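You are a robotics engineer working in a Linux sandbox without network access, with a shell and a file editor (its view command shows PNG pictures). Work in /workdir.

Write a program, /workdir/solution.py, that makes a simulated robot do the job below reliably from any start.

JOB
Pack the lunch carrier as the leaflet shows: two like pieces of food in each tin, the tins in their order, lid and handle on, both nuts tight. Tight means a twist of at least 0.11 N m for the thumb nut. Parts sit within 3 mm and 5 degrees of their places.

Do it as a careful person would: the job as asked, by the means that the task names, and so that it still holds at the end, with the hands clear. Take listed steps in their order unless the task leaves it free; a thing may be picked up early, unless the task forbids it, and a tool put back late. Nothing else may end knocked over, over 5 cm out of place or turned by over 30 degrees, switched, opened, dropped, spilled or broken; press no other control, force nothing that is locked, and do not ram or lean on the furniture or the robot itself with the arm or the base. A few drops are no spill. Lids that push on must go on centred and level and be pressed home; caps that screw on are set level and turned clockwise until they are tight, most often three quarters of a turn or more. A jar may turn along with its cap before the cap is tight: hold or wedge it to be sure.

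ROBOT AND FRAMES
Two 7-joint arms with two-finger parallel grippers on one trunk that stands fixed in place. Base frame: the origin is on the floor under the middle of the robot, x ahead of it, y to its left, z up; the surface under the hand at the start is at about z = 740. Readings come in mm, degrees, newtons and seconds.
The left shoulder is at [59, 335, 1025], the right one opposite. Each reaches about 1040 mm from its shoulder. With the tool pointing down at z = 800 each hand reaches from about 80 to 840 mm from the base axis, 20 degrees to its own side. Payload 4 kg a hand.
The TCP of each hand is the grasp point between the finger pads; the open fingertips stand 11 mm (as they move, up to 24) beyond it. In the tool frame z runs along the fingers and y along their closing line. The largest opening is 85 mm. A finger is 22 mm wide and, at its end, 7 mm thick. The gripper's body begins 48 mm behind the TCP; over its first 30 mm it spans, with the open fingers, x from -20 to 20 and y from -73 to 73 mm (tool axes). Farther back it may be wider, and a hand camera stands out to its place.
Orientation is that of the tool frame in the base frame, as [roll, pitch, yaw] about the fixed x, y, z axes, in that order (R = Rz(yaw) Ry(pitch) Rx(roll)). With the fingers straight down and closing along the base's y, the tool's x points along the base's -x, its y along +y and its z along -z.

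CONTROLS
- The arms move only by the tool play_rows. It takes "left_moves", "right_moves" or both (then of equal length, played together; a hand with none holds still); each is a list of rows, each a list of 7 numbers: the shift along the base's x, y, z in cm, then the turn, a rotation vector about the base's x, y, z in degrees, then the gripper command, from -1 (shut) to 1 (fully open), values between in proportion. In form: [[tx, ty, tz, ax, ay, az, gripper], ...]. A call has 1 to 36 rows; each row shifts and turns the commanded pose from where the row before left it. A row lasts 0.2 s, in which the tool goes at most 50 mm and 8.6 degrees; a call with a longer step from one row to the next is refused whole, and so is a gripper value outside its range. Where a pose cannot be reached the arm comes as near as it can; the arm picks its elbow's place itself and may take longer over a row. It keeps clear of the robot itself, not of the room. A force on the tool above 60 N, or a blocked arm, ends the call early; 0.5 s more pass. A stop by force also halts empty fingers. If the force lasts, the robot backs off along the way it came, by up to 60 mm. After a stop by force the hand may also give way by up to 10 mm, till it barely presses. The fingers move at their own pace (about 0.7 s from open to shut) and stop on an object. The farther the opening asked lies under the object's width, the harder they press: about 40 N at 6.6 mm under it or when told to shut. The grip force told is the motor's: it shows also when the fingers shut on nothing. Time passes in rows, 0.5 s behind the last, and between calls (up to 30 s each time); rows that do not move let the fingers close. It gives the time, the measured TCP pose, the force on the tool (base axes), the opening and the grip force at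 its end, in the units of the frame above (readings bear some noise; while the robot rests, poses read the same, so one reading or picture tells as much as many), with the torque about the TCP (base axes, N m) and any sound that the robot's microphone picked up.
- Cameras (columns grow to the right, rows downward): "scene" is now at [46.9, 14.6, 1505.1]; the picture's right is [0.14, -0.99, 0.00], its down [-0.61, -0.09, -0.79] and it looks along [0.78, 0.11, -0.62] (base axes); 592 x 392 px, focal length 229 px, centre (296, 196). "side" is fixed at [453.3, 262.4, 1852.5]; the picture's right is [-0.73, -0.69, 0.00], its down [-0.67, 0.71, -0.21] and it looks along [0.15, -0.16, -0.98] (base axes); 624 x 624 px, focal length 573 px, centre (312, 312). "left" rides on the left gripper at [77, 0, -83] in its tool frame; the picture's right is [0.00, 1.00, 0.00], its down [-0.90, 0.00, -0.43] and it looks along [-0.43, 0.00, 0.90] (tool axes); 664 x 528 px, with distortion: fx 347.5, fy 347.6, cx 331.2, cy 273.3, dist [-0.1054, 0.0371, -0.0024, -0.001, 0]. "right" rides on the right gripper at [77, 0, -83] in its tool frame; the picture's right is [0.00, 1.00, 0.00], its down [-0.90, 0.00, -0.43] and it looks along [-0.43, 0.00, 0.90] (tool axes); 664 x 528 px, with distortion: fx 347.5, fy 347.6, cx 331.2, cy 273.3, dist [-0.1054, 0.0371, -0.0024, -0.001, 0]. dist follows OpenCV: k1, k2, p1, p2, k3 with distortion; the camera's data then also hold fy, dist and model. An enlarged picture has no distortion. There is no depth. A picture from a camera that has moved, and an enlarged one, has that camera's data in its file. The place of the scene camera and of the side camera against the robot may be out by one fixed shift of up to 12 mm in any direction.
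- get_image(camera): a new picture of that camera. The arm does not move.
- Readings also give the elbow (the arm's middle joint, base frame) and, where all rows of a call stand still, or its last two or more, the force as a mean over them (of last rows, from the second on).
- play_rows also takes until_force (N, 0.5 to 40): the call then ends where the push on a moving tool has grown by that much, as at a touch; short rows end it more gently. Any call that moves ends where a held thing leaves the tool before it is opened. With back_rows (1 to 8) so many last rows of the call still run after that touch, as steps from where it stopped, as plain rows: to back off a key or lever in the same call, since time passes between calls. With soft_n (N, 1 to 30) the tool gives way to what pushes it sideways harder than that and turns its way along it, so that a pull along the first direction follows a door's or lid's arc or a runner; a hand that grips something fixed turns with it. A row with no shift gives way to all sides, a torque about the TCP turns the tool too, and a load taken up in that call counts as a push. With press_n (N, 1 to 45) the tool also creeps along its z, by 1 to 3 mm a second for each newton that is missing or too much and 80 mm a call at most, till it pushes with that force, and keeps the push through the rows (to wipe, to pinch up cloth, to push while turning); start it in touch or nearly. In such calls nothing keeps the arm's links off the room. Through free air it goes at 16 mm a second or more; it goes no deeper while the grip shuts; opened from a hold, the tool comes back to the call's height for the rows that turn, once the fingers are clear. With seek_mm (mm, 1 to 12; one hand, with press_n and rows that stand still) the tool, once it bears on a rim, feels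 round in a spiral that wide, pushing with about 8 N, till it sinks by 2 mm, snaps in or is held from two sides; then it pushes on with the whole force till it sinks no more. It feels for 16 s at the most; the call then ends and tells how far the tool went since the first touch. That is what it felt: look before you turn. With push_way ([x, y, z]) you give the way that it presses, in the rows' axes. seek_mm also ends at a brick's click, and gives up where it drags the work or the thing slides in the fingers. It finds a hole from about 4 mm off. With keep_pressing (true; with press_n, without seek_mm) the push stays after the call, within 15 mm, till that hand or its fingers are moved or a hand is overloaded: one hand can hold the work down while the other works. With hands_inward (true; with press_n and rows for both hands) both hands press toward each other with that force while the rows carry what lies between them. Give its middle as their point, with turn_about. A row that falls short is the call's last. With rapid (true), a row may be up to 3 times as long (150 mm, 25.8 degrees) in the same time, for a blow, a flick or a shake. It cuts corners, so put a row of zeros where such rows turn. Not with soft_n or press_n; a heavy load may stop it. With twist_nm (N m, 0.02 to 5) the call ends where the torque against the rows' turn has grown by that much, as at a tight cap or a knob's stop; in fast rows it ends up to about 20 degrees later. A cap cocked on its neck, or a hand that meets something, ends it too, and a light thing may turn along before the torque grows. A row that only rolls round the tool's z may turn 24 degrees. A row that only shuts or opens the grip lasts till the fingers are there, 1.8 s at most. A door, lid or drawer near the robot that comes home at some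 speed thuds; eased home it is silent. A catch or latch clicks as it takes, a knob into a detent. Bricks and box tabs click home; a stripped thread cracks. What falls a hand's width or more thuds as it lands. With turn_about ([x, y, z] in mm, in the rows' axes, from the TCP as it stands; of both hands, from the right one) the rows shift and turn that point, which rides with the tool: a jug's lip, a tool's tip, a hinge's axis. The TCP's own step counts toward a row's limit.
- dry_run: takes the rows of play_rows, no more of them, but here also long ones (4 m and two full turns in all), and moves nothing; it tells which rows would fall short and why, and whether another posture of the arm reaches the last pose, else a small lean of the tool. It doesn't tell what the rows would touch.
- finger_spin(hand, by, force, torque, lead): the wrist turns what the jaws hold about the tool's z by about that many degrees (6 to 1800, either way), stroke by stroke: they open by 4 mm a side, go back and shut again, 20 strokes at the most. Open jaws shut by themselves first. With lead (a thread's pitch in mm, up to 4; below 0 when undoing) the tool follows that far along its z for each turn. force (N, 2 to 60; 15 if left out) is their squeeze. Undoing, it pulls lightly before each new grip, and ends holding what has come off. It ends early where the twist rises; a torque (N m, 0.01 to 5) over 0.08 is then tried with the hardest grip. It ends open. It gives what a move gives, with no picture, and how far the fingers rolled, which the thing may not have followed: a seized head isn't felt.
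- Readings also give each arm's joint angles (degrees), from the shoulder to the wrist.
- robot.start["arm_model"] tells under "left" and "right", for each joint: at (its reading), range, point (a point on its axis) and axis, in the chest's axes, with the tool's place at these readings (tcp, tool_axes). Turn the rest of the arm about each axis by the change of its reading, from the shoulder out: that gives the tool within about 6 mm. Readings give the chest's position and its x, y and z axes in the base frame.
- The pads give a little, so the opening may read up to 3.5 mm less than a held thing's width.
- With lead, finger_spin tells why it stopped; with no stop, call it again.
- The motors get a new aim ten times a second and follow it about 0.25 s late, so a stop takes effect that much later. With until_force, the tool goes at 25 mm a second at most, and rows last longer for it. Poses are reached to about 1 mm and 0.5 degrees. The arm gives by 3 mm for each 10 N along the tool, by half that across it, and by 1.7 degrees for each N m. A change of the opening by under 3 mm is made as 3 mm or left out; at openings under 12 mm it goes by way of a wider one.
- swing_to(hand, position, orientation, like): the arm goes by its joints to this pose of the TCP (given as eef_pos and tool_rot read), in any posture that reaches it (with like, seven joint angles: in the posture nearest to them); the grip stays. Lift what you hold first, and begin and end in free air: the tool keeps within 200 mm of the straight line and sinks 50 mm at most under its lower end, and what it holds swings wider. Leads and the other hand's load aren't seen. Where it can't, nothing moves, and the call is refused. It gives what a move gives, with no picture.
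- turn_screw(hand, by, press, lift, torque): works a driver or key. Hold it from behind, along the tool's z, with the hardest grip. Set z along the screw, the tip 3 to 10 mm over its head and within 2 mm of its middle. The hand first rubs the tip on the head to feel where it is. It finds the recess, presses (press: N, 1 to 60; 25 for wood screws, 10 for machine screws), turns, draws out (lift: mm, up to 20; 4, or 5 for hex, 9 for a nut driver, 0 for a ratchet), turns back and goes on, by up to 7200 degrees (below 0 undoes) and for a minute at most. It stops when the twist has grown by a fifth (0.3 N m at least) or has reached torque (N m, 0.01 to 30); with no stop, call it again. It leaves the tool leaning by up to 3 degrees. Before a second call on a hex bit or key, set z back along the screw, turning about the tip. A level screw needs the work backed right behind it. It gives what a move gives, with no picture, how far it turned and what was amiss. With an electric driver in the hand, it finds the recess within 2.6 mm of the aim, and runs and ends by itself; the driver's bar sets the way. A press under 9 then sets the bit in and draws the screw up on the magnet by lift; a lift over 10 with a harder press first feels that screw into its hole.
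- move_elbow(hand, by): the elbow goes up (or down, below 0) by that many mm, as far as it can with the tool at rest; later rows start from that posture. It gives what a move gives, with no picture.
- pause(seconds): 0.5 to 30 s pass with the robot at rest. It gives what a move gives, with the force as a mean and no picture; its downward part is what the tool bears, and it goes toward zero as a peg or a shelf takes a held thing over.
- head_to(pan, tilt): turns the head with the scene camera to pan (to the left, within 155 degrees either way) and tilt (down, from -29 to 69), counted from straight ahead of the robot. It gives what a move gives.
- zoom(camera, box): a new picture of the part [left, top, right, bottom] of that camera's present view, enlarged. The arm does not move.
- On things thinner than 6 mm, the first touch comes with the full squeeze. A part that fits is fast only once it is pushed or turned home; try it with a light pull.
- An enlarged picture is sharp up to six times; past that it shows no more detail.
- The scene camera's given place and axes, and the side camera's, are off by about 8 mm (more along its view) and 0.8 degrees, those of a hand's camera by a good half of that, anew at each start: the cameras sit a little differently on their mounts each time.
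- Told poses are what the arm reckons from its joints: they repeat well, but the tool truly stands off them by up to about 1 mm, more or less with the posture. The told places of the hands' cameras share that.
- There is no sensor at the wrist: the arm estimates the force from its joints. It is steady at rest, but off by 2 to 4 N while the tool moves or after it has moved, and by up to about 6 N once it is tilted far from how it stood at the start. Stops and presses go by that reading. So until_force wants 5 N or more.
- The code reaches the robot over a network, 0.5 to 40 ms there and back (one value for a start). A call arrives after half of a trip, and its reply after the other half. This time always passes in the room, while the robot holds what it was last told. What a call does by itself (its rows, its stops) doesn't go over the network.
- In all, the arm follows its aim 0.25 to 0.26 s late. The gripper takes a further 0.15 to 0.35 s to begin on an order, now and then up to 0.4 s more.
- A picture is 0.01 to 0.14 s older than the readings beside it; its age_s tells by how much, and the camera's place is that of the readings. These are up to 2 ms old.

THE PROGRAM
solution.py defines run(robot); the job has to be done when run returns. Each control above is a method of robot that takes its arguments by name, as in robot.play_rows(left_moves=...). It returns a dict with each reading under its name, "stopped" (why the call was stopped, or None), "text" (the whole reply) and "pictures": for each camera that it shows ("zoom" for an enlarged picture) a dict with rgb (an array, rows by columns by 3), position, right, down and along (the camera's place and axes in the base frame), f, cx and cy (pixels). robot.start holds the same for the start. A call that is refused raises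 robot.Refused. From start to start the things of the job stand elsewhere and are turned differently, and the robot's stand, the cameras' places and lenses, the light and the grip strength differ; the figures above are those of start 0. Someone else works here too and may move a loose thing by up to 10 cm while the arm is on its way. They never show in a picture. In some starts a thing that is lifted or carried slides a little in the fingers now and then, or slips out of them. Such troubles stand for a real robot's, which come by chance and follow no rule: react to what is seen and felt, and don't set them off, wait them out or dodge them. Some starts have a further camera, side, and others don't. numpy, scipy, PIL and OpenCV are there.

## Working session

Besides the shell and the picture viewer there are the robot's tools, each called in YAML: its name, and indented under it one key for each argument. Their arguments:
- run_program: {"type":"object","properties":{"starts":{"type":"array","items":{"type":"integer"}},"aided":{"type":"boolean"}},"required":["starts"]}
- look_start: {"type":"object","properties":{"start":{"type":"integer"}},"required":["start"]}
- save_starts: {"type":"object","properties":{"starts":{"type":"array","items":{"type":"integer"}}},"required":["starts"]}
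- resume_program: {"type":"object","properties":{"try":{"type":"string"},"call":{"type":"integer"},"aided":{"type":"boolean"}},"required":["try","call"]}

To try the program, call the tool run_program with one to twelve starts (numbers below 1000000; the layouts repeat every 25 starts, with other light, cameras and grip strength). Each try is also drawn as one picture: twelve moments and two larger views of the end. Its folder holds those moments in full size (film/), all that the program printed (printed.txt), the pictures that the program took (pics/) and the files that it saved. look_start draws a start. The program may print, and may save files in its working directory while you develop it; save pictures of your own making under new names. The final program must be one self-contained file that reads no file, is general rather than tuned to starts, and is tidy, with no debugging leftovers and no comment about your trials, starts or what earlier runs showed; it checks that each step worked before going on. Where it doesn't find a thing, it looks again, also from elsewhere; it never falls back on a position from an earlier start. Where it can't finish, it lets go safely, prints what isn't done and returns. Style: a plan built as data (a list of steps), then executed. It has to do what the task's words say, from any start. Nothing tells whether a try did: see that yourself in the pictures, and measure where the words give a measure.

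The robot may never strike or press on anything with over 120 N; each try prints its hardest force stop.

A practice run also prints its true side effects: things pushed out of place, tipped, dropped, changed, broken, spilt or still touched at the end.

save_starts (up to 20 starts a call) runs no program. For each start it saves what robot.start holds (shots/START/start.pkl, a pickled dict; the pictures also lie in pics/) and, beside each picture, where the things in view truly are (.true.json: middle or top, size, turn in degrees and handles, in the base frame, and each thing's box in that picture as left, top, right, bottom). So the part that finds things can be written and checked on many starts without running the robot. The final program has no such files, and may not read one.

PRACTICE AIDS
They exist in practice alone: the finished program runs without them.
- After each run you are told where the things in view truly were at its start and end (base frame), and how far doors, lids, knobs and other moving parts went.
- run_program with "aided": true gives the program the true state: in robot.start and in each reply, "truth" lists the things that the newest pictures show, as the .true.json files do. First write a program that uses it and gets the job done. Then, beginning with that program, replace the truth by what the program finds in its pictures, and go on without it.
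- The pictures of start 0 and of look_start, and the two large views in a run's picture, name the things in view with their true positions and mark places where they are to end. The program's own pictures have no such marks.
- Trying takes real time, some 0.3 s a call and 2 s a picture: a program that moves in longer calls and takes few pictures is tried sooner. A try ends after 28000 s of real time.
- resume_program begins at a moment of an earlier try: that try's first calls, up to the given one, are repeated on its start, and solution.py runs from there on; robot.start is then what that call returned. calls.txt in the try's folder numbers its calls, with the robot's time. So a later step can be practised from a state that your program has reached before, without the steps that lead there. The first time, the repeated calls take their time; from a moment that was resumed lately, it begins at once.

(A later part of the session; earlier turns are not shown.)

```bash
cd /workdir && cat src/p7_job.py; cat src/dev_rec.py src/dev_trace.py; cat dev/lg.sh
```

```text
# ---------------------------------------------------------------------------------- the job

PARKING = {"left": pointing((430, 480, 1020), 180), "right": pointing((450, -380, 1020), 180)}
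SURVEY_STOPS = {"left": (570, 350, 130), "right": (-290, -60)}
SURVEY_STANCES = ((510, 1060, 35), (590, 1020, 20), (440, 1040, 40))  # x, z and tilt
NUT_SEAT, NUT_ON_ROD, NUT_GRIP, PITCH = 135, 141, 27.5, 1
STROKE = 40


class Packer:
    """The robot at its bench; its public steps can be begun again after any trouble."""

    def __init__(self, robot):
        link = Link(robot)
        self.arms = self.turner, self.helper = Arm(link, "left"), Arm(link, "right")
        self.bench = Bench()

    # Moving and looking

    def use(self, arm):
        """Sends the other arm out of this one's way."""
        for other in self.arms:
            if other is not arm:
                self.park(other)
        arm.is_parked = False

    def park(self, arm):
        if not arm.is_parked:
            arm.travel(PARKING[arm.side])
            arm.is_parked = True

    def reset(self, arm):
        """Parks an empty hand with its arm in an easy posture."""
        arm.move(*arm.ladder(arm.tool, TRAVEL_HEIGHT + 30))
        arm.swing(PARKING[arm.side])
        arm.is_parked = True

    def scan(self, arm, x, z, tilt):
        """Views of this arm's side of the table; they also calibrate its camera."""
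        self.use(arm)
        snapshots = []
        arm.opening = FULL_OPENING
        for y in SURVEY_STOPS[arm.side]:
            arm.move(pointing((x, y, z), 180, tilt))
            snapshots.append(arm.snap())
            arm.set_jaws(FULL_OPENING - arm.opening)
            snapshots.append(arm.snap())
        arm.calibrate(snapshots)
        return [arm.view(snapshot) for snapshot in snapshots]

    def survey(self):
        """Finds everything on the table, from other stances if the first does not do."""
        for stance in SURVEY_STANCES:
            for arm in self.arms:
                self.reset(arm)
            views = [view for arm in self.arms[::-1] for view in self.scan(arm, *stance)]
            missing = self.bench.take_stock(views)
            if not missing:
                return
        raise Trouble(f"not seen: {', '.join(missing)}")

    def look(self, arm):
        """A view past the fingers and their load, which also tells how the load lies in them."""
        view, thing = arm.view(), arm.load
        if thing is None:
            return view
        kind = thing.kind
        slipped = best_of(kind.shape, [view], view.tool @ kind.slips @ inv(arm.grip), 0.7)
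        frame, quality = fit(kind.shape, [view], view.tool @ inv(arm.grip), kind.play)
        other, merit = fit(kind.shape, [view], slipped, kind.play, (2, 1.2, 0.8, 0.8))
        if merit > quality + 0.03:
            frame, quality = other, merit
        if quality < 0.45:
            self.lose(arm)
        thing.frame, arm.grip = frame, inv(frame) @ view.tool
        return view.cover(thing.hulls())

    def lose(self, arm):
        thing, frame = arm.load, arm.tool @ inv(arm.grip)
        thing.frame, arm.load = levelled(frame, self.bench.floor_under(frame)), None
        raise Trouble(f"the {thing.name} is not in the hand")

    def find(self, arm, thing, view):
        """Finds a thing from here or else from round about; tells whether it was where expected."""
        expected, here = thing.frame, arm.tool
        elsewhere = iter(arm.within_reach(pose(spot(0, 90)[::4]) @ here))
        while not self.bench.follow(thing, [view]):
            tool = next(elsewhere, None)
            if tool is None:
                if arm.load is None:
                    self.survey()
                raise Trouble(f"the {thing.name} is not where it was")
            arm.travel(tool)
            view = self.look(arm)
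        for other in self.bench.loose:
            rim = carried(other.frame, spot(other.kind.ring[1], other.kind.ring[0] + 5))
            if (other not in (thing, arm.load) and apart(other.frame, thing.frame) < 260
                    and view.shows(view.project(rim)).all()):
                self.bench.follow(other, [view])
        turn = 0 if thing.kind.is_round else wrap(yaw_of(thing.frame) - yaw_of(expected))
        return apart(thing.frame, expected) < 10 and abs(turn) < 8 and arm.is_at(here)

    # Taking

    def approach(self, thing, choose):
        """Brings a hand just over a thing; `choose` gives the cost, arm, grip and tool pose.

        Returns the arm and the tool pose in which it is to shut.
        """
        bench = self.bench
        body = bench.carrier if thing in bench.seats else thing
        for _ in range(3):
            cost, arm, grip, tool = choose()
            if not np.isfinite(cost):
                raise Trouble(f"no hand can take the {thing.name}")
            self.use(arm)
            arm.rise()
            arm.opening = thing.kind.opening
            arm.travel(overlook(arm, tool, place_of(thing.frame), TRAVEL_HEIGHT))
            planned, views = levelled(thing.frame), [arm.view()]
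            if self.find(arm, body, views[0]):
                break
        else:
            raise Trouble(f"the {thing.name} does not stay in one place")
        if thing.kind.is_round:
            planned = pose(place_of(planned)) @ spin(yaw_of(tool @ inv(grip)))
            thing.frame = pose(place_of(thing.frame)) @ spin(yaw_of(planned))
        hold = inv(planned) @ tool
        arm.travel(raised(thing.frame @ hold, 45))
        view = arm.view()
        if not (bench.confirm(body, [view]) and bench.confirm(body, [*views, view])):
            raise Trouble(f"the {thing.name} has been moved")
        return arm, thing.frame @ hold

    def grasp(self, arm, thing, tool):
        """Goes down to the tool pose, shuts the fingers and checks what lies between them."""
        kind = thing.kind
        if kind in FOODS:
            if not arm.feel(raised(tool, 4), raised(tool, -14), force=5, step=2.5):
                raise Trouble(f"there is no floor under the {thing.name}")
            lift = arm.tool[2, 3] + 2.7 - tool[2, 3]
            if lift > 4:
                raise Trouble(f"the fingers met something by the {thing.name}")
            arm.move(raised(tool, lift))
            thing.frame = raised(thing.frame, lift)
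        elif arm.feel(tool, force=7):
            raise Trouble(f"the fingers met something by the {thing.name}")
        arm.set_jaws(kind.squeeze)
        if abs(arm.gap - kind.width) > 2.7:
            arm.set_jaws(kind.opening)
            raise Trouble(f"the fingers did not close on the {thing.name}")

    def take(self, thing, goal):
        """Picks a thing up in a way that suits its goal, and returns the arm."""
        arm, tool = self.approach(thing, lambda: choose_grasp(self.arms, self.bench, thing, goal))
        self.grasp(arm, thing, tool)
        arm.load, arm.grip = thing, inv(thing.frame) @ arm.tool
        if thing.kind.is_round:
            arm.grip = pose((0, -arm.grip[1, 3], 0)) @ arm.grip
        arm.move(raised(arm.tool, 25), step=9)
        return arm

    # Putting

    def let_go(self, arm):
        thing = arm.load
        thing.frame, arm.load = arm.tool @ inv(arm.grip), None
        arm.set_jaws(thing.kind.release)

    def set_down(self, arm, goal):
        """Stands the load at a free place."""
        kind = arm.load.kind
        self.look(arm)
        cost, tool = way_down(arm, self.bench, arm.load, arm.grip, goal)
        if not np.isfinite(cost):
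            raise Trouble(f"the {arm.load.name} cannot be set down")
        rest = tool @ inv(arm.grip)
        arm.travel(raised(tool, 20))
        self.look(arm)
        arm.feel(raised(rest @ arm.grip, 0.5 if kind in FOODS else -2), force=6, step=3)
        thing = arm.load
        self.let_go(arm)
        thing.frame = levelled(thing.frame, goal[2, 3])

    def guide(self, kind, seat):
        """The edges of the carrier that a part of this kind has to be fitted to."""
        if kind is NUT:
            return lambda eye: self.bench.rods_shape(eye, [np.sign(seat[0, 3])])
        return self.bench.rods_shape if kind in (TIN, HANDLE) else self.bench.carrier_kind().shape

    def aim(self, arm, seat, entry):
        """Brings the load just over where it enters; returns its seated pose on the carrier."""
        bench, thing, carrier = self.bench, arm.load, self.bench.carrier
        guide, view = self.guide(thing.kind, seat), self.look(arm)
        for _ in range(3):
            goal = carrier.frame @ seat
            cost, tool = way_down(arm, bench, thing, arm.grip, goal)
            if not np.isfinite(cost):
                raise Trouble(f"the {thing.name} cannot be brought to its place")
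            rest = inv(carrier.frame) @ tool @ inv(arm.grip)
            above = raised(tool, bench.top() + 18 - goal[2, 3])
            eye = place_of(inv(carrier.frame) @ above @ arm.mount)
            edges = [shape(eye)[:, :3] for shape in (guide, bench.carrier_kind().shape)]
            arm.travel(vantage(arm, view, above, *[carried(carrier.frame, some) for some in edges]))
            view = self.look(arm)
            if self.find(arm, carrier, view):
                break
        else:
            raise Trouble("the carrier does not stay in one place")
        arm.travel(raised(carrier.frame @ rest @ arm.grip, entry + 7), above[2, 3])
        views = [view, self.look(arm)]
        if not bench.confirm(carrier, views):
            raise Trouble("the carrier has been moved")
        spread = (1, 1, FIXED, FIXED, FIXED, FIXED if thing.kind is NUT else 1)
        bench.note(carrier, fit(guide, views, carrier.frame, spread, (2, 1.2, 0.8, 0.8))[0])
        return rest

    def lower(self, arm, rest, entry):
        """Feels the load down from over its entry to its seat."""
        thing, goal = arm.load, self.bench.carrier.frame @ rest
        tool = goal @ arm.grip
        if thing.kind in FOODS:
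            arm.feel(raised(tool, entry), raised(tool, 1), force=6)
            is_down = arm.tool[2, 3] < tool[2, 3] + 4
        else:
            deep = max(entry - 10, -6)
            is_down = arm.feel(raised(tool, entry + 3), raised(tool, deep), force=5, step=2)
            self.look(arm)
            if not is_down and tilt_of(thing.frame) < 3:
                is_down = arm.feel(raised(tool, -6), force=8, step=5)
                self.look(arm)
            is_down = is_down and thing.frame[2, 3] < goal[2, 3] + 2.5
        if not is_down:
            arm.move(raised(tool, entry + 7), step=8)
            raise Trouble(f"the {thing.name} did not go in")

    def inspect(self, arm, thing, seat):
        """Looks whether a part that has been let go sits at its seat, and notes it as packed."""
        bench, kind = self.bench, thing.kind
        height = bench.top() + 75
        arm.travel(overlook(arm, arm.tool, place_of(thing.frame), height), height)
        views = [arm.view()]
        guess = levelled(thing.frame, (bench.carrier.frame @ seat)[2, 3])
        frame, quality = settle(kind.shape, views, guess, kind.standing)
        if kind not in FOODS:
            frame, quality = fit(kind.shape, views, frame, (2, 2, 2, 2, 2, kind.standing[5]))
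        bench.seats[thing] = seat
        is_there = bench.confirm(bench.carrier, views)
        error = inv(thing.frame) @ frame
        if not (is_there and quality > 0.45 and norm(place_of(error)) < 2.7 and tilt_of(error) < 2.5):
            del bench.seats[thing]
            thing.frame = frame
            raise Trouble(f"the {thing.name} does not sit right")

    # Steps

    def pack(self, name, seat):
        """Brings a loose part of this name to its seat on the carrier."""
        bench = self.bench
        arm = next((arm for arm in self.arms if arm.load), None)
        if arm is None:
            goal = bench.carrier.frame @ seat
            thing = min((thing for thing in bench.loose if thing.name == name),
                        key=lambda thing: apart(thing.frame, goal))
            arm = self.take(thing, goal)
        thing = arm.load
        entry = {TIN: ROD_TOP - EAR_UNDERSIDE - seat[2, 3], HANDLE: ROD_TOP - seat[2, 3],
                 NUT: ROD_TOP - seat[2, 3], LID: LID_SPIGOT}.get(thing.kind, TIN_HEIGHT - TIN_FLOOR)
        self.lower(arm, self.aim(arm, seat, entry), entry)
        self.let_go(arm)
        self.inspect(arm, thing, seat)

    def draw_near(self):
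        """Slides the carrier by its tin to where both hands can work on it."""
        bench, carrier = self.bench, self.bench.carrier
        target = work_spot(bench, self.turner, self.helper)
        for nut in [thing for thing in bench.loose if thing.kind is NUT]:
            if is_in_the_way([nut.frame], carrier.frame, target)[0]:
                goal = place_aside(bench, nut, target, self.turner)
                holder = next((arm for arm in self.arms if arm.load is nut), None)
                self.set_down(holder or self.take(nut, goal), goal)
        for _ in range(3):
            if apart(carrier.frame, target) < 12 and abs(wrap(yaw_of(target) - yaw_of(carrier.frame), 180)) < 8:
                return
            self.slide(target)
        raise Trouble("the carrier does not come along")

    def slide(self, target):
        bench, carrier, tin = self.bench, self.bench.carrier, self.bench.packed(TIN)[-1]
        arm, tool = self.approach(tin, lambda: choose_slide(self.arms, bench, tin, target))
        self.grasp(arm, tin, tool)
        arm.feel(tool, *slide_tools(arm, bench, tool, target), force=15, step=8)
        bench.note(carrier, levelled(arm.tool @ inv(tool) @ carrier.frame, carrier.frame[2, 3]))
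        arm.set_jaws(TIN.release)
        arm.travel(overlook(arm, arm.tool, place_of(carrier.frame), TRAVEL_HEIGHT))
        self.find(arm, carrier, arm.view())

    # Nuts

    def nut_at(self, side):
        return next(nut for nut in self.bench.packed(NUT) if self.bench.seats[nut][0, 3] * side > 0)

    def stroke(self, side, sweep):
        """The first and last tool pose of a clockwise stroke that keeps clear of the handle."""
        nut, arm = self.nut_at(side), self.turner
        yaw = yaw_of(self.bench.carrier.frame) + 90 - 90 * side
        angles = np.arange(STROKE, -STROKE - 1, -2)
        tools = pointing(place_of(nut.frame) + (0, 0, NUT_GRIP), yaw + angles)
        able = (np.abs(arm.twist(tools) - 180) < TWIST_SPAN + 8) & (arm.overreach(tools) < 0)
        if able.sum() < 10:
            raise Trouble("the nut is out of reach")
        tools, spare = tools[able], max(able.sum() - 1 - sweep // 2, 0)
        return tools[spare // 2], tools[-1 - spare // 2]

    def gauge(self, side, views):
        """Measures the carrier and one nut; returns how far that stands over its seat."""
        bench, nut, carrier = self.bench, self.nut_at(side), self.bench.carrier
        nut_frame, quality = fit(nut_shape, views, nut.frame, (2, 2, 1, FIXED, FIXED, FIXED))
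        shape = bench.carrier_kind().shape
        guess = pose((place_of(nut_frame) - place_of(nut.frame)) * (1, 1, 0)) @ carrier.frame
        turns = turned(guess, np.outer(np.arange(-30, 5), (0, 0, 1)), place_of(nut_frame))
        frame, other = fit(shape, views, best_of(shape, views, turns, 0.8), (1, 1, 1, FIXED, FIXED, 2))
        if min(quality, other) < 0.4:
            raise Trouble("the nut is not where it was")
        bench.seats[nut] = inv(frame) @ nut_frame
        bench.note(carrier, frame)
        return bench.seats[nut][2, 3] - NUT_SEAT

    def screw(self, side, until_gap=None):
        """Turns a nut down to this gap, or else until its twist takes the whole carrier along."""
        arm, bench, carrier = self.turner, self.bench, self.bench.carrier
        self.use(arm)
        arm.rise()
        arm.opening = NUT.release
        arm.travel(overlook(arm, self.stroke(side, 2 * STROKE)[0], place_of(carrier.frame) + (0, 0, 135), TRAVEL_HEIGHT + 20))
        self.find(arm, carrier, arm.view())
        arm.travel(raised(self.stroke(side, 2 * STROKE)[1], 30))
        views = [arm.view()]
        gap = self.gauge(side, views)
        arm.move(raised(self.stroke(side, 2 * STROKE)[0], 30), turn=20)
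        gap = self.gauge(side, views + [arm.view()])
        if arm.feel(self.stroke(side, 2 * STROKE)[0], force=7):
            raise Trouble("the fingers met something by the nut")
        for _ in range(70):
            if until_gap is not None and gap < until_gap:
                return
            first, last = self.stroke(side, 2 * STROKE if gap > 0.5 else 20)
            if norm(place_of(first) - place_of(arm.tool)) > 0.8 or abs(wrap(yaw_of(first) - yaw_of(arm.tool))) > 2:
                arm.move(first, turn=20)
            yaw = yaw_of(carrier.frame)
            arm.set_jaws(NUT.squeeze)
            sweep = (yaw_of(first) - yaw_of(last)) % 360
            arm.play([*arm.rows([raised(last, -PITCH * sweep / 360)], 1, 10), np.zeros(6), np.zeros(6)])
            arm.set_jaws(NUT.release)
            views = [arm.view()]
            gap = self.gauge(side, views)
            arm.move(self.stroke(side, 2 * STROKE)[0], turn=20)
            gap = self.gauge(side, views + [arm.view()])
            if wrap(yaw - yaw_of(carrier.frame)) > 4:
                if gap > 2.5:
                    raise Trouble("the nut is stuck above its seat")
                return
        raise Trouble("the nut does not come tight")

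    def finish(self):
        for arm in self.arms:
            self.park(arm)

    def recover(self):
        """Brings the hands up and finds out what they still hold."""
        for arm in self.arms:
            if arm.load:
                arm.rise()
                with suppress(Trouble):
                    self.look(arm)
            elif not arm.is_parked:
                self.reset(arm)


@dataclass(frozen=True)
class Step:
    title: str
    action: Callable
    arguments: tuple = ()


def packing(name, x=0, y=0, z=0):
    return Step(f"pack the {name}", Packer.pack, (name, pose((x, y, z))))


def filling(food, tier):
    return [packing(food, y=29 * side, z=FRAME_TOP + TIN_HEIGHT * tier + TIN_FLOOR) for side in SIDES]


PLAN = [
    Step("find the parts", Packer.survey),
    packing("green tin", z=FRAME_TOP),
    Step("draw the carrier near", Packer.draw_near),
    *filling("vine leaf", 0),
    packing("red tin", z=FRAME_TOP + TIN_HEIGHT),
    *filling("kibbeh", 1),
    packing("yellow tin", z=FRAME_TOP + 2 * TIN_HEIGHT),
    *filling("biscuit", 2),
    packing("lid", z=121),
    packing("handle", z=131),
    packing("nut", x=ROD_X, z=NUT_ON_ROD),
    Step("run the first nut down", Packer.screw, (1, 1.3)),
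    packing("nut", x=-ROD_X, z=NUT_ON_ROD),
    Step("tighten the second nut", Packer.screw, (-1,)),
    Step("tighten the first nut", Packer.screw, (1,)),
    Step("try the second nut again", Packer.screw, (-1,)),
    Step("take the hands away", Packer.finish),
]
ATTEMPTS = 4


def run(robot):
    packer = Packer(robot)
    for number, step in enumerate(PLAN):
        for attempt in range(ATTEMPTS):
            try:
                if attempt:
                    packer.recover()
                step.action(packer, *step.arguments)
                break
            except Trouble as trouble:
                print(f"{step.title}: {trouble}")
        else:
            print("Not done: " + "; ".join(step.title for step in PLAN[number:]))
            return
    print("The lunch carrier is packed.")


# ---- development harness
import pickle as _pickle, builtins as _b, time as _time, traceback as _tb
np.set_printoptions(precision=1, suppress=True, linewidth=220)
_LOG = open('log.txt', 'w')
def _log(*a): _b.print(*a, file=_LOG, flush=True)
class _Rec:
    def __init__(s, robot):
        s.r = robot; s.start = robot.start; s.Refused = robot.Refused; s.n = 0; s.f = open('replies.pkl', 'wb'); s.truth = {}; s.t = 0; s.keep('start', {}, robot.start)
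    def keep(s, name, k, o):
        d = dict(o); d['pictures'] = {c: {a: b for a, b in p.items() if a != 'rgb'} for c, p in (o.get('pictures') or {}).items()}
        _pickle.dump((s.n, name, k, d), s.f); s.f.flush(); s.t = o.get('time_s', s.t)
        new = {}
        for t in o.get('truth') or []: new.setdefault(t['name'], []).append(t)
        s.truth = new if o.get('pictures') else s.truth
    def __getattr__(s, name):
        def f(**k):
            s.n += 1
            try: o = getattr(s.r, name)(**k)
            except s.Refused as e: _log(f'  #{s.n} {name} REFUSED {e}'); raise
            s.keep(name, k, o)
            if name != 'get_image' and 'left_eef_pos' in o:
                h = k.get('hand') or ('left' if 'left_moves' in k else 'right')
                extra = [l for l in o['text'].split('\n') if not l.startswith(('left', 'right', 'time_s', 'chest', 'head'))]
                opt = {a: b for a, b in k.items() if not a.endswith('moves') and name == 'play_rows'}
                _log(f"  #{s.n} {h[0]} {o['time_s']} n{len(k.get(h + '_moves', []))}", *[np.array(o[h + '_' + a]) for a in ('eef_pos', 'tool_rot', 'force')], 'Tz', o[h + '_torque'][2], 'g', o[h + '_finger_gap'], o[h + '_finger_force'], 'j7', o[h + '_joint angles'][6], opt or '', extra or '')
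            return o
        return f
_fit=fit; _run=run; _R=[None]; _P=[None]
_NAMES={'tin_shape':' tin','frame_shape':'frame','lid_shape':'lid','handle_shape':'handle','nut_shape':'nut','shape':'frame','rods_shape':'frame'}
import sys as _sys
def _s(T): return f'{np.round(place_of(T),1)} y{yaw_of(T):.1f} t{tilt_of(T):.1f}'
def fit(shape,views,guess,spread,*a):
    f,q=_fit(shape,views,guess,spread,*a); who=_sys._getframe(1).f_code.co_name
    k=1
    while who in('confirm','settle'): k+=1; who=_sys._getframe(k).f_code.co_name
    if who not in('locate','calibrate'):
        nm=_NAMES.get(shape.__name__); d=inv(guess)@f
        ts=[t for n,l in _R[0].truth.items() for t in l if (nm in n if nm else any(w in n for w in('vine','kibbeh','biscuit')))]
        tr=''
        if ts:
            h=lambda t:(t['foot_top_z'][1]-t['foot_top_z'][0])/2
            t=min(ts,key=lambda t:norm(np.array(t['centre'])-carried(f,np.array([[0,0,h(t)]]))[0]))
            e=carried(f,np.array([[0,0,h(t) if t['tilt']<3 else {' tin':20,'handle':31,'lid':14.5,'nut':8}.get(nm,11)]]))[0]-t['centre']
            tr=f"| err {e} yaw {wrap(yaw_of(f)-t['yaw'],180):.1f} ttilt {t['tilt']}"
        _log(f'     {who} {shape.__name__[:6]} v{len(views)} q{q:.2f} {_s(f)} d{place_of(d)}{turn_of(d)}',tr)
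    return f,q
def print(*a): _b.print(*a); _log('!!',*a)
def _step(step):
    def act(p,*a):
        _P[0]=p; _log(f'== {step.title} #{_R[0].n} t{_R[0].t} cpu{_time.process_time():.0f}'); return step.action(p,*a)
    return Step(step.title,act,step.arguments)
PLAN=[_step(s) for s in PLAN][:_LAST]
def run(robot):
    _R[0]=robot if isinstance(robot,_Rec) else _Rec(robot)
    try: _run(_R[0])
    except Exception: _log(_tb.format_exc()); _b.print(_tb.format_exc()[-600:])
    _log(f'== end #{_R[0].n} t{_R[0].t} cpu{_time.process_time():.0f}')
#!/bin/bash
# lg.sh run from-pattern [lines]
sed -n "/$2/,\$p" /workdir/runs/$1/log.txt | grep -v '^     follow.*| err \[ *-\?[0-2]\.[0-9]* *-\?[0-2]\.[0-9]* *-\?[0-3]\.' | sed -E 's/\["?.?stopped in row ([0-9]+) \([a-z]+ hand\): (the force on the tool changed|the held thing left)[^]]*\]/STOP\1 \2/; s/\{.until_force.: ([0-9]+)\}/uf\1/; s/ Tz [-0-9.]+//; s/ j7 [-0-9.]+//; s/ +/ /g; s/-0\.([] ])/0\1/g; s/ 0\. / 0 /g' | cut -c1-170 | head -${3:-40}
```

run_program:
  starts: [0,3,12,19]
  aided: true

```text
start 0: the program ran to its end; ended at 767 s after 484 calls; force stops 0; side effects: none; picture: runs/022_start0/film.png
truly, at the start (base frame, mm): carrier frame middle [735.0, 100.0, 813.0], turned -90.0 degrees; green tin middle [587.0, 306.0, 760.0], turned -75.0 degrees; stuffed vine leaf middle [575.0, -245.0, 755.0], turned -10.0 degrees; stuffed vine leaf middle [645.0, -95.0, 755.0], turned 30.0 degrees; red tin middle [618.0, 531.0, 760.0], turned 19.0 degrees; kibbeh dome middle [575.0, -95.0, 757.0], turned -90.0 degrees; kibbeh dome middle [645.0, -170.0, 757.0], turned 70.0 degrees; yellow tin middle [836.0, 301.0, 760.0], turned -78.0 degrees; semolina biscuit middle [575.0, -170.0, 755.0],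 turned -50.0 degrees; semolina biscuit middle [645.0, -245.0, 755.0], turned 110.0 degrees; carrier lid middle [827.0, -78.0, 754.0], turned 79.0 degrees; carrier handle middle [854.0, -225.0, 771.0], turned -28.0 degrees; thumb nut middle [706.0, 338.0, 748.0], turned -123.0 degrees; thumb nut middle [619.0, 68.0, 748.0], turned -17.0 degrees; blue platter middle [610.0, -170.0, 746.0], turned -90.0 degrees
truly, at the end (base frame, mm): carrier frame middle [608.0, 93.0, 813.0], turned -111.0 degrees; green tin middle [607.0, 93.0, 767.0], turned -111.0 degrees; stuffed vine leaf middle [635.0, 83.0, 762.0], turned 0.0 degrees; stuffed vine leaf middle [580.0, 103.0, 762.0], turned 40.0 degrees; red tin middle [609.0, 93.0, 807.0], turned -111.0 degrees; kibbeh dome middle [581.0, 103.0, 804.0], turned -81.0 degrees; kibbeh dome middle [634.0, 82.0, 804.0], turned 18.0 degrees; yellow tin middle [608.0, 93.0, 847.0], turned -111.0 degrees; semolina biscuit middle [581.0, 103.0, 842.0], turned -41.0 degrees; semolina biscuit middle [634.0, 83.0, 842.0], turned 76.0 degrees; carrier lid middle [608.0, 93.0, 875.0], turned 104.0 degrees; carrier handle middle [608.0, 93.0, 902.0], turned 70.0 degrees; thumb nut middle [672.0, 255.0, 748.0], turned -83.0 degrees; thumb nut middle [635.0, 163.0, 884.0], turned 51.0 degrees; blue platter middle [610.0, -170.0, 746.0], turned -90.0 degrees
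pack the kibbeh: the kibbeh is not in the hand
pack the biscuit: the biscuit does not sit right
pack the biscuit: the biscuit has been moved
pack the nut: the nut did not go in
pack the nut: the left arm stopped in row 11 (left hand): the held thing left the tool; the commanded pose is now the measured one
pack the nut: no hand can take the nut
pack the nut: no hand can take the nut
pack the nut: no hand can take the nut
Not done: pack the nut; tighten the second nut; tighten the first nut; try the second nut again; take the hands away

start 3: the program ran to its end; ended at 3197 s after 2365 calls; force stops 0; side effects: none; picture: runs/022_start3/film.png
truly, at the start (base frame, mm): carrier frame middle [779.0, 191.0, 813.0], turned -168.0 degrees; green tin middle [580.0, 438.0, 760.0], turned -86.0 degrees; stuffed vine leaf middle [608.0, -140.0, 755.0], turned 1.0 degrees; stuffed vine leaf middle [649.0, 20.0, 755.0], turned 41.0 degrees; red tin middle [709.0, 641.0, 760.0], turned 149.0 degrees; kibbeh dome middle [581.0, 7.0, 757.0], turned -79.0 degrees; kibbeh dome middle [663.0, -54.0, 757.0], turned 81.0 degrees; yellow tin middle [788.0, 422.0, 760.0], turned -88.0 degrees; semolina biscuit middle [594.0, -67.0, 755.0], turned -39.0 degrees; semolina biscuit middle [677.0, -128.0, 755.0], turned 121.0 degrees; carrier lid middle [841.0, 2.0, 754.0], turned -145.0 degrees; carrier handle middle [625.0, -253.0, 771.0], turned 169.0 degrees; thumb nut middle [619.0, 134.0, 748.0], turned 92.0 degrees; thumb nut middle [595.0, 263.0, 748.0], turned -7.0 degrees; blue platter middle [629.0, -60.0, 746.0], turned -79.0 degrees
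truly, at the end (base frame, mm): carrier frame middle [612.0, 191.0, 813.0], turned -127.0 degrees; green tin middle [612.0, 192.0, 767.0], turned -127.0 degrees; stuffed vine leaf middle [614.0, 156.0, 762.0], turned -12.0 degrees; stuffed vine leaf middle [577.0, 184.0, 762.0], turned 28.0 degrees; red tin middle [613.0, 190.0, 807.0], turned -127.0 degrees; kibbeh dome middle [595.0, 216.0, 805.0], turned -77.0 degrees; kibbeh dome middle [626.0, 162.0, 805.0], turned 62.0 degrees; yellow tin middle [612.0, 191.0, 847.0], turned -127.0 degrees; semolina biscuit middle [610.0, 226.0, 842.0], turned -46.0 degrees; semolina biscuit middle [647.0, 199.0, 842.0], turned 98.0 degrees; carrier lid middle [612.0, 191.0, 876.0], turned -137.0 degrees; carrier handle middle [611.0, 190.0, 902.0], turned -127.0 degrees; thumb nut middle [657.0, 250.0, 884.0], turned 84.0 degrees; thumb nut middle [567.0, 131.0, 883.0], turned -67.0 degrees; blue platter middle [629.0, -60.0, 746.0], turned -79.0 degrees
pack the vine leaf: the vine leaf is not in the hand
pack the yellow tin: the yellow tin did not go in
tighten the second nut: the nut does not come tight
tighten the second nut: the nut does not come tight
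tighten the second nut: the nut does not come tight
tighten the second nut: the nut does not come tight
Not done: tighten the second nut; tighten the first nut; try the second nut again; take the hands away

start 12: the program ran to its end; ended at 330 s after 187 calls; force stops 0; side effects: none; picture: runs/022_start12/film.png
truly, at the start (base frame, mm): carrier frame middle [674.0, 204.0, 813.0], turned -17.0 degrees; green tin middle [609.0, 394.0, 760.0], turned -92.0 degrees; stuffed vine leaf middle [603.0, -181.0, 755.0], turned -7.0 degrees; stuffed vine leaf middle [665.0, -28.0, 755.0], turned 33.0 degrees; red tin middle [777.0, 615.0, 760.0], turned -20.0 degrees; kibbeh dome middle [595.0, -31.0, 757.0], turned -87.0 degrees; kibbeh dome middle [669.0, -103.0, 757.0], turned 73.0 degrees; yellow tin middle [781.0, 391.0, 760.0], turned -90.0 degrees; semolina biscuit middle [599.0, -106.0, 755.0], turned -47.0 degrees; semolina biscuit middle [672.0, -177.0, 755.0], turned 113.0 degrees; carrier lid middle [825.0, 18.0, 754.0], turned -178.0 degrees; carrier handle middle [845.0, -173.0, 771.0], turned 60.0 degrees; thumb nut middle [725.0, 70.0, 748.0], turned 163.0 degrees; thumb nut middle [539.0, 248.0, 748.0], turned -44.0 degrees; blue platter middle [634.0, -104.0, 746.0], turned -87.0 degrees
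truly, at the end (base frame, mm): carrier frame middle [606.0, 154.0, 813.0], turned 71.0 degrees; green tin middle [606.0, 153.0, 767.0], turned -108.0 degrees; stuffed vine leaf middle [579.0, 162.0, 762.0], turned 5.0 degrees; stuffed vine leaf middle [633.0, 143.0, 762.0], turned 44.0 degrees; red tin middle [607.0, 153.0, 807.0], turned -109.0 degrees; kibbeh dome middle [633.0, 145.0, 804.0], turned -76.0 degrees; kibbeh dome middle [521.0, 123.0, 758.0], turned -45.0 degrees; yellow tin middle [781.0, 391.0, 760.0], turned -90.0 degrees; semolina biscuit middle [599.0, -106.0, 755.0], turned -47.0 degrees; semolina biscuit middle [672.0, -177.0, 755.0], turned 113.0 degrees; carrier lid middle [825.0, 18.0, 754.0], turned -178.0 degrees; carrier handle middle [845.0, -173.0, 771.0], turned 60.0 degrees; thumb nut middle [725.0, 70.0, 748.0], turned 163.0 degrees; thumb nut middle [580.0, 325.0, 748.0], turned -62.0 degrees; blue platter middle [634.0, -104.0, 746.0], turned -87.0 degrees
pack the green tin: the green tin did not go in
pack the green tin: the green tin did not go in
pack the kibbeh: the left arm stopped in row 16 (left hand): the held thing left the tool; the commanded pose is now the measured one
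pack the kibbeh: no hand can take the kibbeh
pack the kibbeh: no hand can take the kibbeh
pack the kibbeh: no hand can take the kibbeh
Not done: pack the kibbeh; pack the yellow tin; pack the biscuit; pack the biscuit; pack the lid; pack the handle; pack the nut; run the first nut down; pack the nut; tighten the second nut; tighten the first nut; try the second nut again; take the hands away

start 19: the program ran to its end; ended at 1229 s after 870 calls; force stops 0; side effects: none; picture: runs/022_start19/film.png
truly, at the start (base frame, mm): carrier frame middle [712.0, 221.0, 813.0], turned 177.0 degrees; green tin middle [540.0, 354.0, 760.0], turned -88.0 degrees; stuffed vine leaf middle [519.0, -84.0, 755.0], turned -8.0 degrees; stuffed vine leaf middle [583.0, 69.0, 755.0], turned 32.0 degrees; red tin middle [668.0, 656.0, 760.0], turned -104.0 degrees; kibbeh dome middle [513.0, 66.0, 757.0], turned -88.0 degrees; kibbeh dome middle [586.0, -6.0, 757.0], turned 72.0 degrees; yellow tin middle [784.0, 397.0, 760.0], turned -100.0 degrees; semolina biscuit middle [516.0, -9.0, 755.0], turned -48.0 degrees; semolina biscuit middle [589.0, -81.0, 755.0], turned 112.0 degrees; carrier lid middle [753.0, -14.0, 754.0], turned -87.0 degrees; carrier handle middle [750.0, -209.0, 771.0], turned 53.0 degrees; thumb nut middle [592.0, 205.0, 748.0], turned -14.0 degrees; thumb nut middle [661.0, 376.0, 748.0], turned 29.0 degrees; blue platter middle [551.0, -8.0, 746.0], turned -88.0 degrees
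truly, at the end (base frame, mm): carrier frame middle [571.0, 261.0, 813.0], turned -107.0 degrees; green tin middle [571.0, 262.0, 767.0], turned -107.0 degrees; stuffed vine leaf middle [545.0, 270.0, 762.0], turned 6.0 degrees; stuffed vine leaf middle [599.0, 253.0, 762.0], turned -29.0 degrees; red tin middle [571.0, 261.0, 807.0], turned -106.0 degrees; kibbeh dome middle [596.0, 249.0, 804.0], turned -150.0 degrees; kibbeh dome middle [542.0, 266.0, 805.0], turned 85.0 degrees; yellow tin middle [571.0, 260.0, 847.0], turned -107.0 degrees; semolina biscuit middle [596.0, 247.0, 842.0], turned -34.0 degrees; semolina biscuit middle [535.0, 257.0, 842.0], turned 125.0 degrees; carrier lid middle [570.0, 260.0, 876.0], turned -73.0 degrees; carrier handle middle [571.0, 262.0, 902.0], turned 73.0 degrees; thumb nut middle [593.0, 333.0, 883.0], turned 88.0 degrees; thumb nut middle [550.0, 189.0, 884.0], turned 119.0 degrees; blue platter middle [551.0, -8.0, 746.0], turned -88.0 degrees; carrier leaflet middle [977.0, 113.0, 873.0], turned -89.0 degrees
pack the green tin: the green tin has been moved
pack the handle: the right arm fell short
pack the handle: the handle did not go in
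tighten the second nut: the nut is not where it was
tighten the second nut: the nut is not where it was
tighten the second nut: the nut is not where it was
tighten the second nut: the nut is not where it was
Not done: tighten the second nut; tighten the first nut; try the second nut again; take the hands away
```

```bash
cd /workdir && ls runs | tail -6 && for s in 0 3 12 19; do echo "--- $s"; grep -E '^(==|!!)' runs/022_start$s/log.txt | cut -c1-110; done
```

```text
021_start19
021_start3
022_start0
022_start12
022_start19
022_start3
--- 0
== find the parts #0 t0.0 cpu0
== pack the green tin #25 t39.8 cpu15
== draw the carrier near #44 t86.0 cpu17
== pack the vine leaf #78 t150.9 cpu20
== pack the vine leaf #95 t181.5 cpu21
== pack the red tin #113 t213.2 cpu22
== pack the kibbeh #133 t247.6 cpu23
== pack the kibbeh #151 t278.8 cpu24
!! pack the kibbeh: the kibbeh is not in the hand
== pack the kibbeh #163 t301.4 cpu24
== pack the yellow tin #180 t331.3 cpu25
== pack the biscuit #200 t363.6 cpu27
!! pack the biscuit: the biscuit does not sit right
== pack the biscuit #220 t397.9 cpu28
== pack the biscuit #237 t424.7 cpu29
!! pack the biscuit: the biscuit has been moved
== pack the biscuit #244 t439.0 cpu29
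== pack the lid #263 t469.7 cpu31
== pack the handle #281 t496.2 cpu32
== pack the nut #301 t524.9 cpu33
!! pack the nut: the nut did not go in
== pack the nut #319 t553.0 cpu34
== run the first nut down #329 t563.4 cpu34
== pack the nut #471 t742.9 cpu37
!! pack the nut: the left arm stopped in row 11 (left hand): the held thing left the tool; the commanded pose 
== pack the nut #482 t760.5 cpu38
!! pack the nut: no hand can take the nut
== pack the nut #484 t767.0 cpu38
!! pack the nut: no hand can take the nut
== pack the nut #484 t767.0 cpu38
!! pack the nut: no hand can take the nut
!! Not done: pack the nut; tighten the second nut; tighten the first nut; try the second nut again; take the h
== end #484 t767.0 cpu38
--- 3
== find the parts #0 t0.0 cpu0
== pack the green tin #25 t39.4 cpu16
== draw the carrier near #44 t88.2 cpu17
== pack the vine leaf #82 t163.3 cpu19
== pack the vine leaf #99 t194.2 cpu20
!! pack the vine leaf: the vine leaf is not in the hand
== pack the vine leaf #111 t218.1 cpu21
== pack the red tin #128 t249.8 cpu21
== pack the kibbeh #148 t283.2 cpu23
== pack the kibbeh #166 t314.6 cpu24
== pack the yellow tin #184 t344.7 cpu25
!! pack the yellow tin: the yellow tin did not go in
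== pack the yellow tin #202 t372.8 cpu27
== pack the biscuit #214 t386.7 cpu28
== pack the biscuit #232 t418.3 cpu29
== pack the lid #250 t448.7 cpu30
== pack the handle #268 t475.6 cpu31
== pack the nut #288 t505.1 cpu32
== run the first nut down #306 t533.9 cpu33
== pack the nut #453 t734.4 cpu37
== tighten the second nut #471 t762.8 cpu37
!! tighten the second nut: the nut does not come tight
== tighten the second nut #940 t1381.2 cpu49
!! tighten the second nut: the nut does not come tight
== tighten the second nut #1416 t1993.9 cpu61
!! tighten the second nut: the nut does not come tight
== tighten the second nut #1888 t2611.2 cpu71
!! tighten the second nut: the nut does not come tight
!! Not done: tighten the second nut; tighten the first nut; try the second nut again; take the hands away
== end #2365 t3196.8 cpu81
--- 12
== find the parts #0 t0.0 cpu0
== pack the green tin #25 t39.4 cpu16
!! pack the green tin: the green tin did not go in
== pack the green tin #42 t81.0 cpu17
!! pack the green tin: the green tin did not go in
== pack the green tin #52 t90.8 cpu18
== draw the carrier near #64 t108.0 cpu18
== pack the vine leaf #99 t180.5 cpu22
== pack the vine leaf #116 t211.2 cpu23
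== pack the red tin #134 t242.4 cpu24
== pack the kibbeh #154 t274.7 cpu25
== pack the kibbeh #172 t305.6 cpu26
!! pack the kibbeh: the left arm stopped in row 16 (left hand): the held thing left the tool; the commanded po
== pack the kibbeh #185 t326.2 cpu27
!! pack the kibbeh: no hand can take the kibbeh
== pack the kibbeh #187 t329.5 cpu27
!! pack the kibbeh: no hand can take the kibbeh
== pack the kibbeh #187 t329.5 cpu27
!! pack the kibbeh: no hand can take the kibbeh
!! Not done: pack the kibbeh; pack the yellow tin; pack the biscuit; pack the biscuit; pack the lid; pack the 
== end #187 t329.5 cpu27
--- 19
== find the parts #0 t0.0 cpu0
== pack the green tin #25 t40.1 cpu16
!! pack the green tin: the green tin has been moved
== pack the green tin #31 t71.5 cpu16
== draw the carrier near #52 t107.5 cpu18
== pack the vine leaf #77 t160.7 cpu20
== pack the vine leaf #94 t189.9 cpu21
== pack the red tin #112 t221.1 cpu22
== pack the kibbeh #132 t253.6 cpu24
== pack the kibbeh #150 t283.9 cpu25
== pack the yellow tin #168 t313.8 cpu26
== pack the biscuit #188 t343.9 cpu27
== pack the biscuit #206 t375.6 cpu29
== pack the lid #224 t405.7 cpu30
== pack the handle #242 t432.8 cpu31
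!! pack the handle: the right arm fell short
== pack the handle #262 t461.5 cpu32
!! pack the handle: the handle did not go in
== pack the handle #272 t470.5 cpu32
== pack the nut #284 t482.6 cpu33
== run the first nut down #302 t514.1 cpu34
== pack the nut #457 t712.8 cpu38
== tighten the second nut #475 t741.7 cpu38
!! tighten the second nut: the nut is not where it was
== tighten the second nut #728 t1051.4 cpu44
!! tighten the second nut: the nut is not where it was
== tighten the second nut #790 t1126.6 cpu46
!! tighten the second nut: the nut is not where it was
== tighten the second nut #858 t1211.7 cpu47
!! tighten the second nut: the nut is not where it was
!! Not done: tighten the second nut; tighten the first nut; try the second nut again; take the hands away
== end #870 t1229.0 cpu48
```

View /workdir/runs/022_start3/film.png

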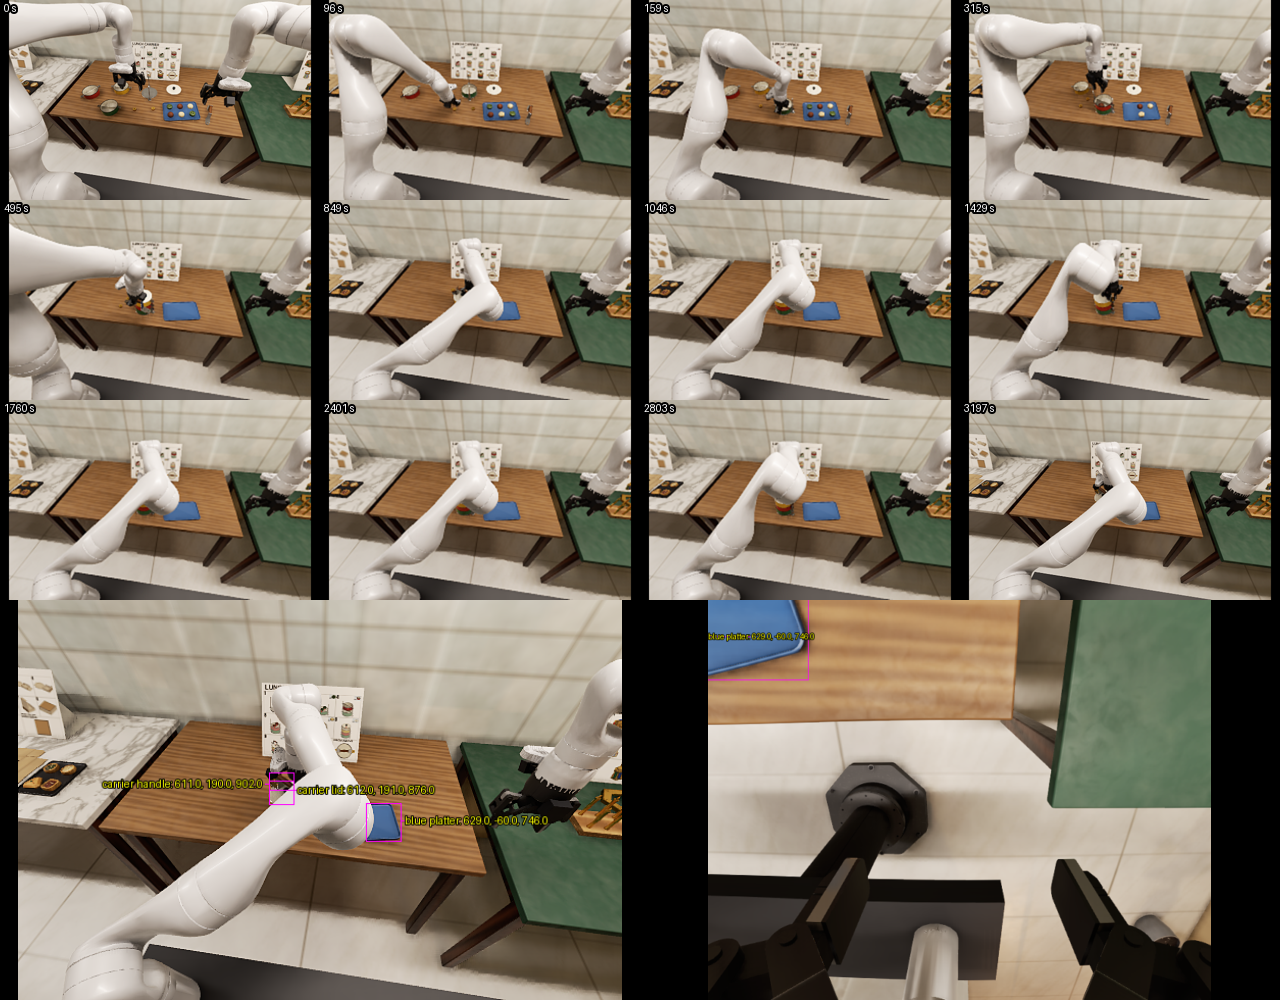

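```bash
cd /workdir && for s in 0 3 12 19; do ls -l --time-style=full-iso runs/022_start$s/{log.txt,film.png,calls.txt} | awk '{print $6,$7,$9}'; ls -l --time-style=full-iso runs/022_start$s/pics | sed -n '2p;$p' | awk '{print $6,$7,$9}'; done; df -h /workdir | tail -1; du -sh runs; nproc; free -g | head -2
```

```text
1970-01-01 00:00:00.000000000 runs/022_start0/calls.txt
1970-01-01 00:00:00.000000000 runs/022_start0/film.png
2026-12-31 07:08:22.655841738 runs/022_start0/log.txt
1970-01-01 00:00:00.000000000 000_left.json
1970-01-01 00:00:00.000000000 531_left.png
1970-01-01 00:00:00.000000000 runs/022_start3/calls.txt
1970-01-01 00:00:00.000000000 runs/022_start3/film.png
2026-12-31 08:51:22.228067597 runs/022_start3/log.txt
1970-01-01 00:00:00.000000000 000_left.json
1970-01-01 00:00:00.000000000 997_left.png
1970-01-01 00:00:00.000000000 runs/022_start12/calls.txt
1970-01-01 00:00:00.000000000 runs/022_start12/film.png
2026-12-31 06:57:01.595816846 runs/022_start12/log.txt
1970-01-01 00:00:00.000000000 000_left.json
1970-01-01 00:00:00.000000000 218_left.png
1970-01-01 00:00:00.000000000 runs/022_start19/calls.txt
1970-01-01 00:00:00.000000000 runs/022_start19/film.png
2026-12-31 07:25:07.619878469 runs/022_start19/log.txt
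1970-01-01 00:00:00.000000000 000_left.json
1970-01-01 00:00:00.000000000 926_left.png
/dev/vda        252G  3.6G   78G   5% /
1.8G	runs
2
               total        used        free      shared  buff/cache   available
Mem:               3           0           3           0           0           3
```

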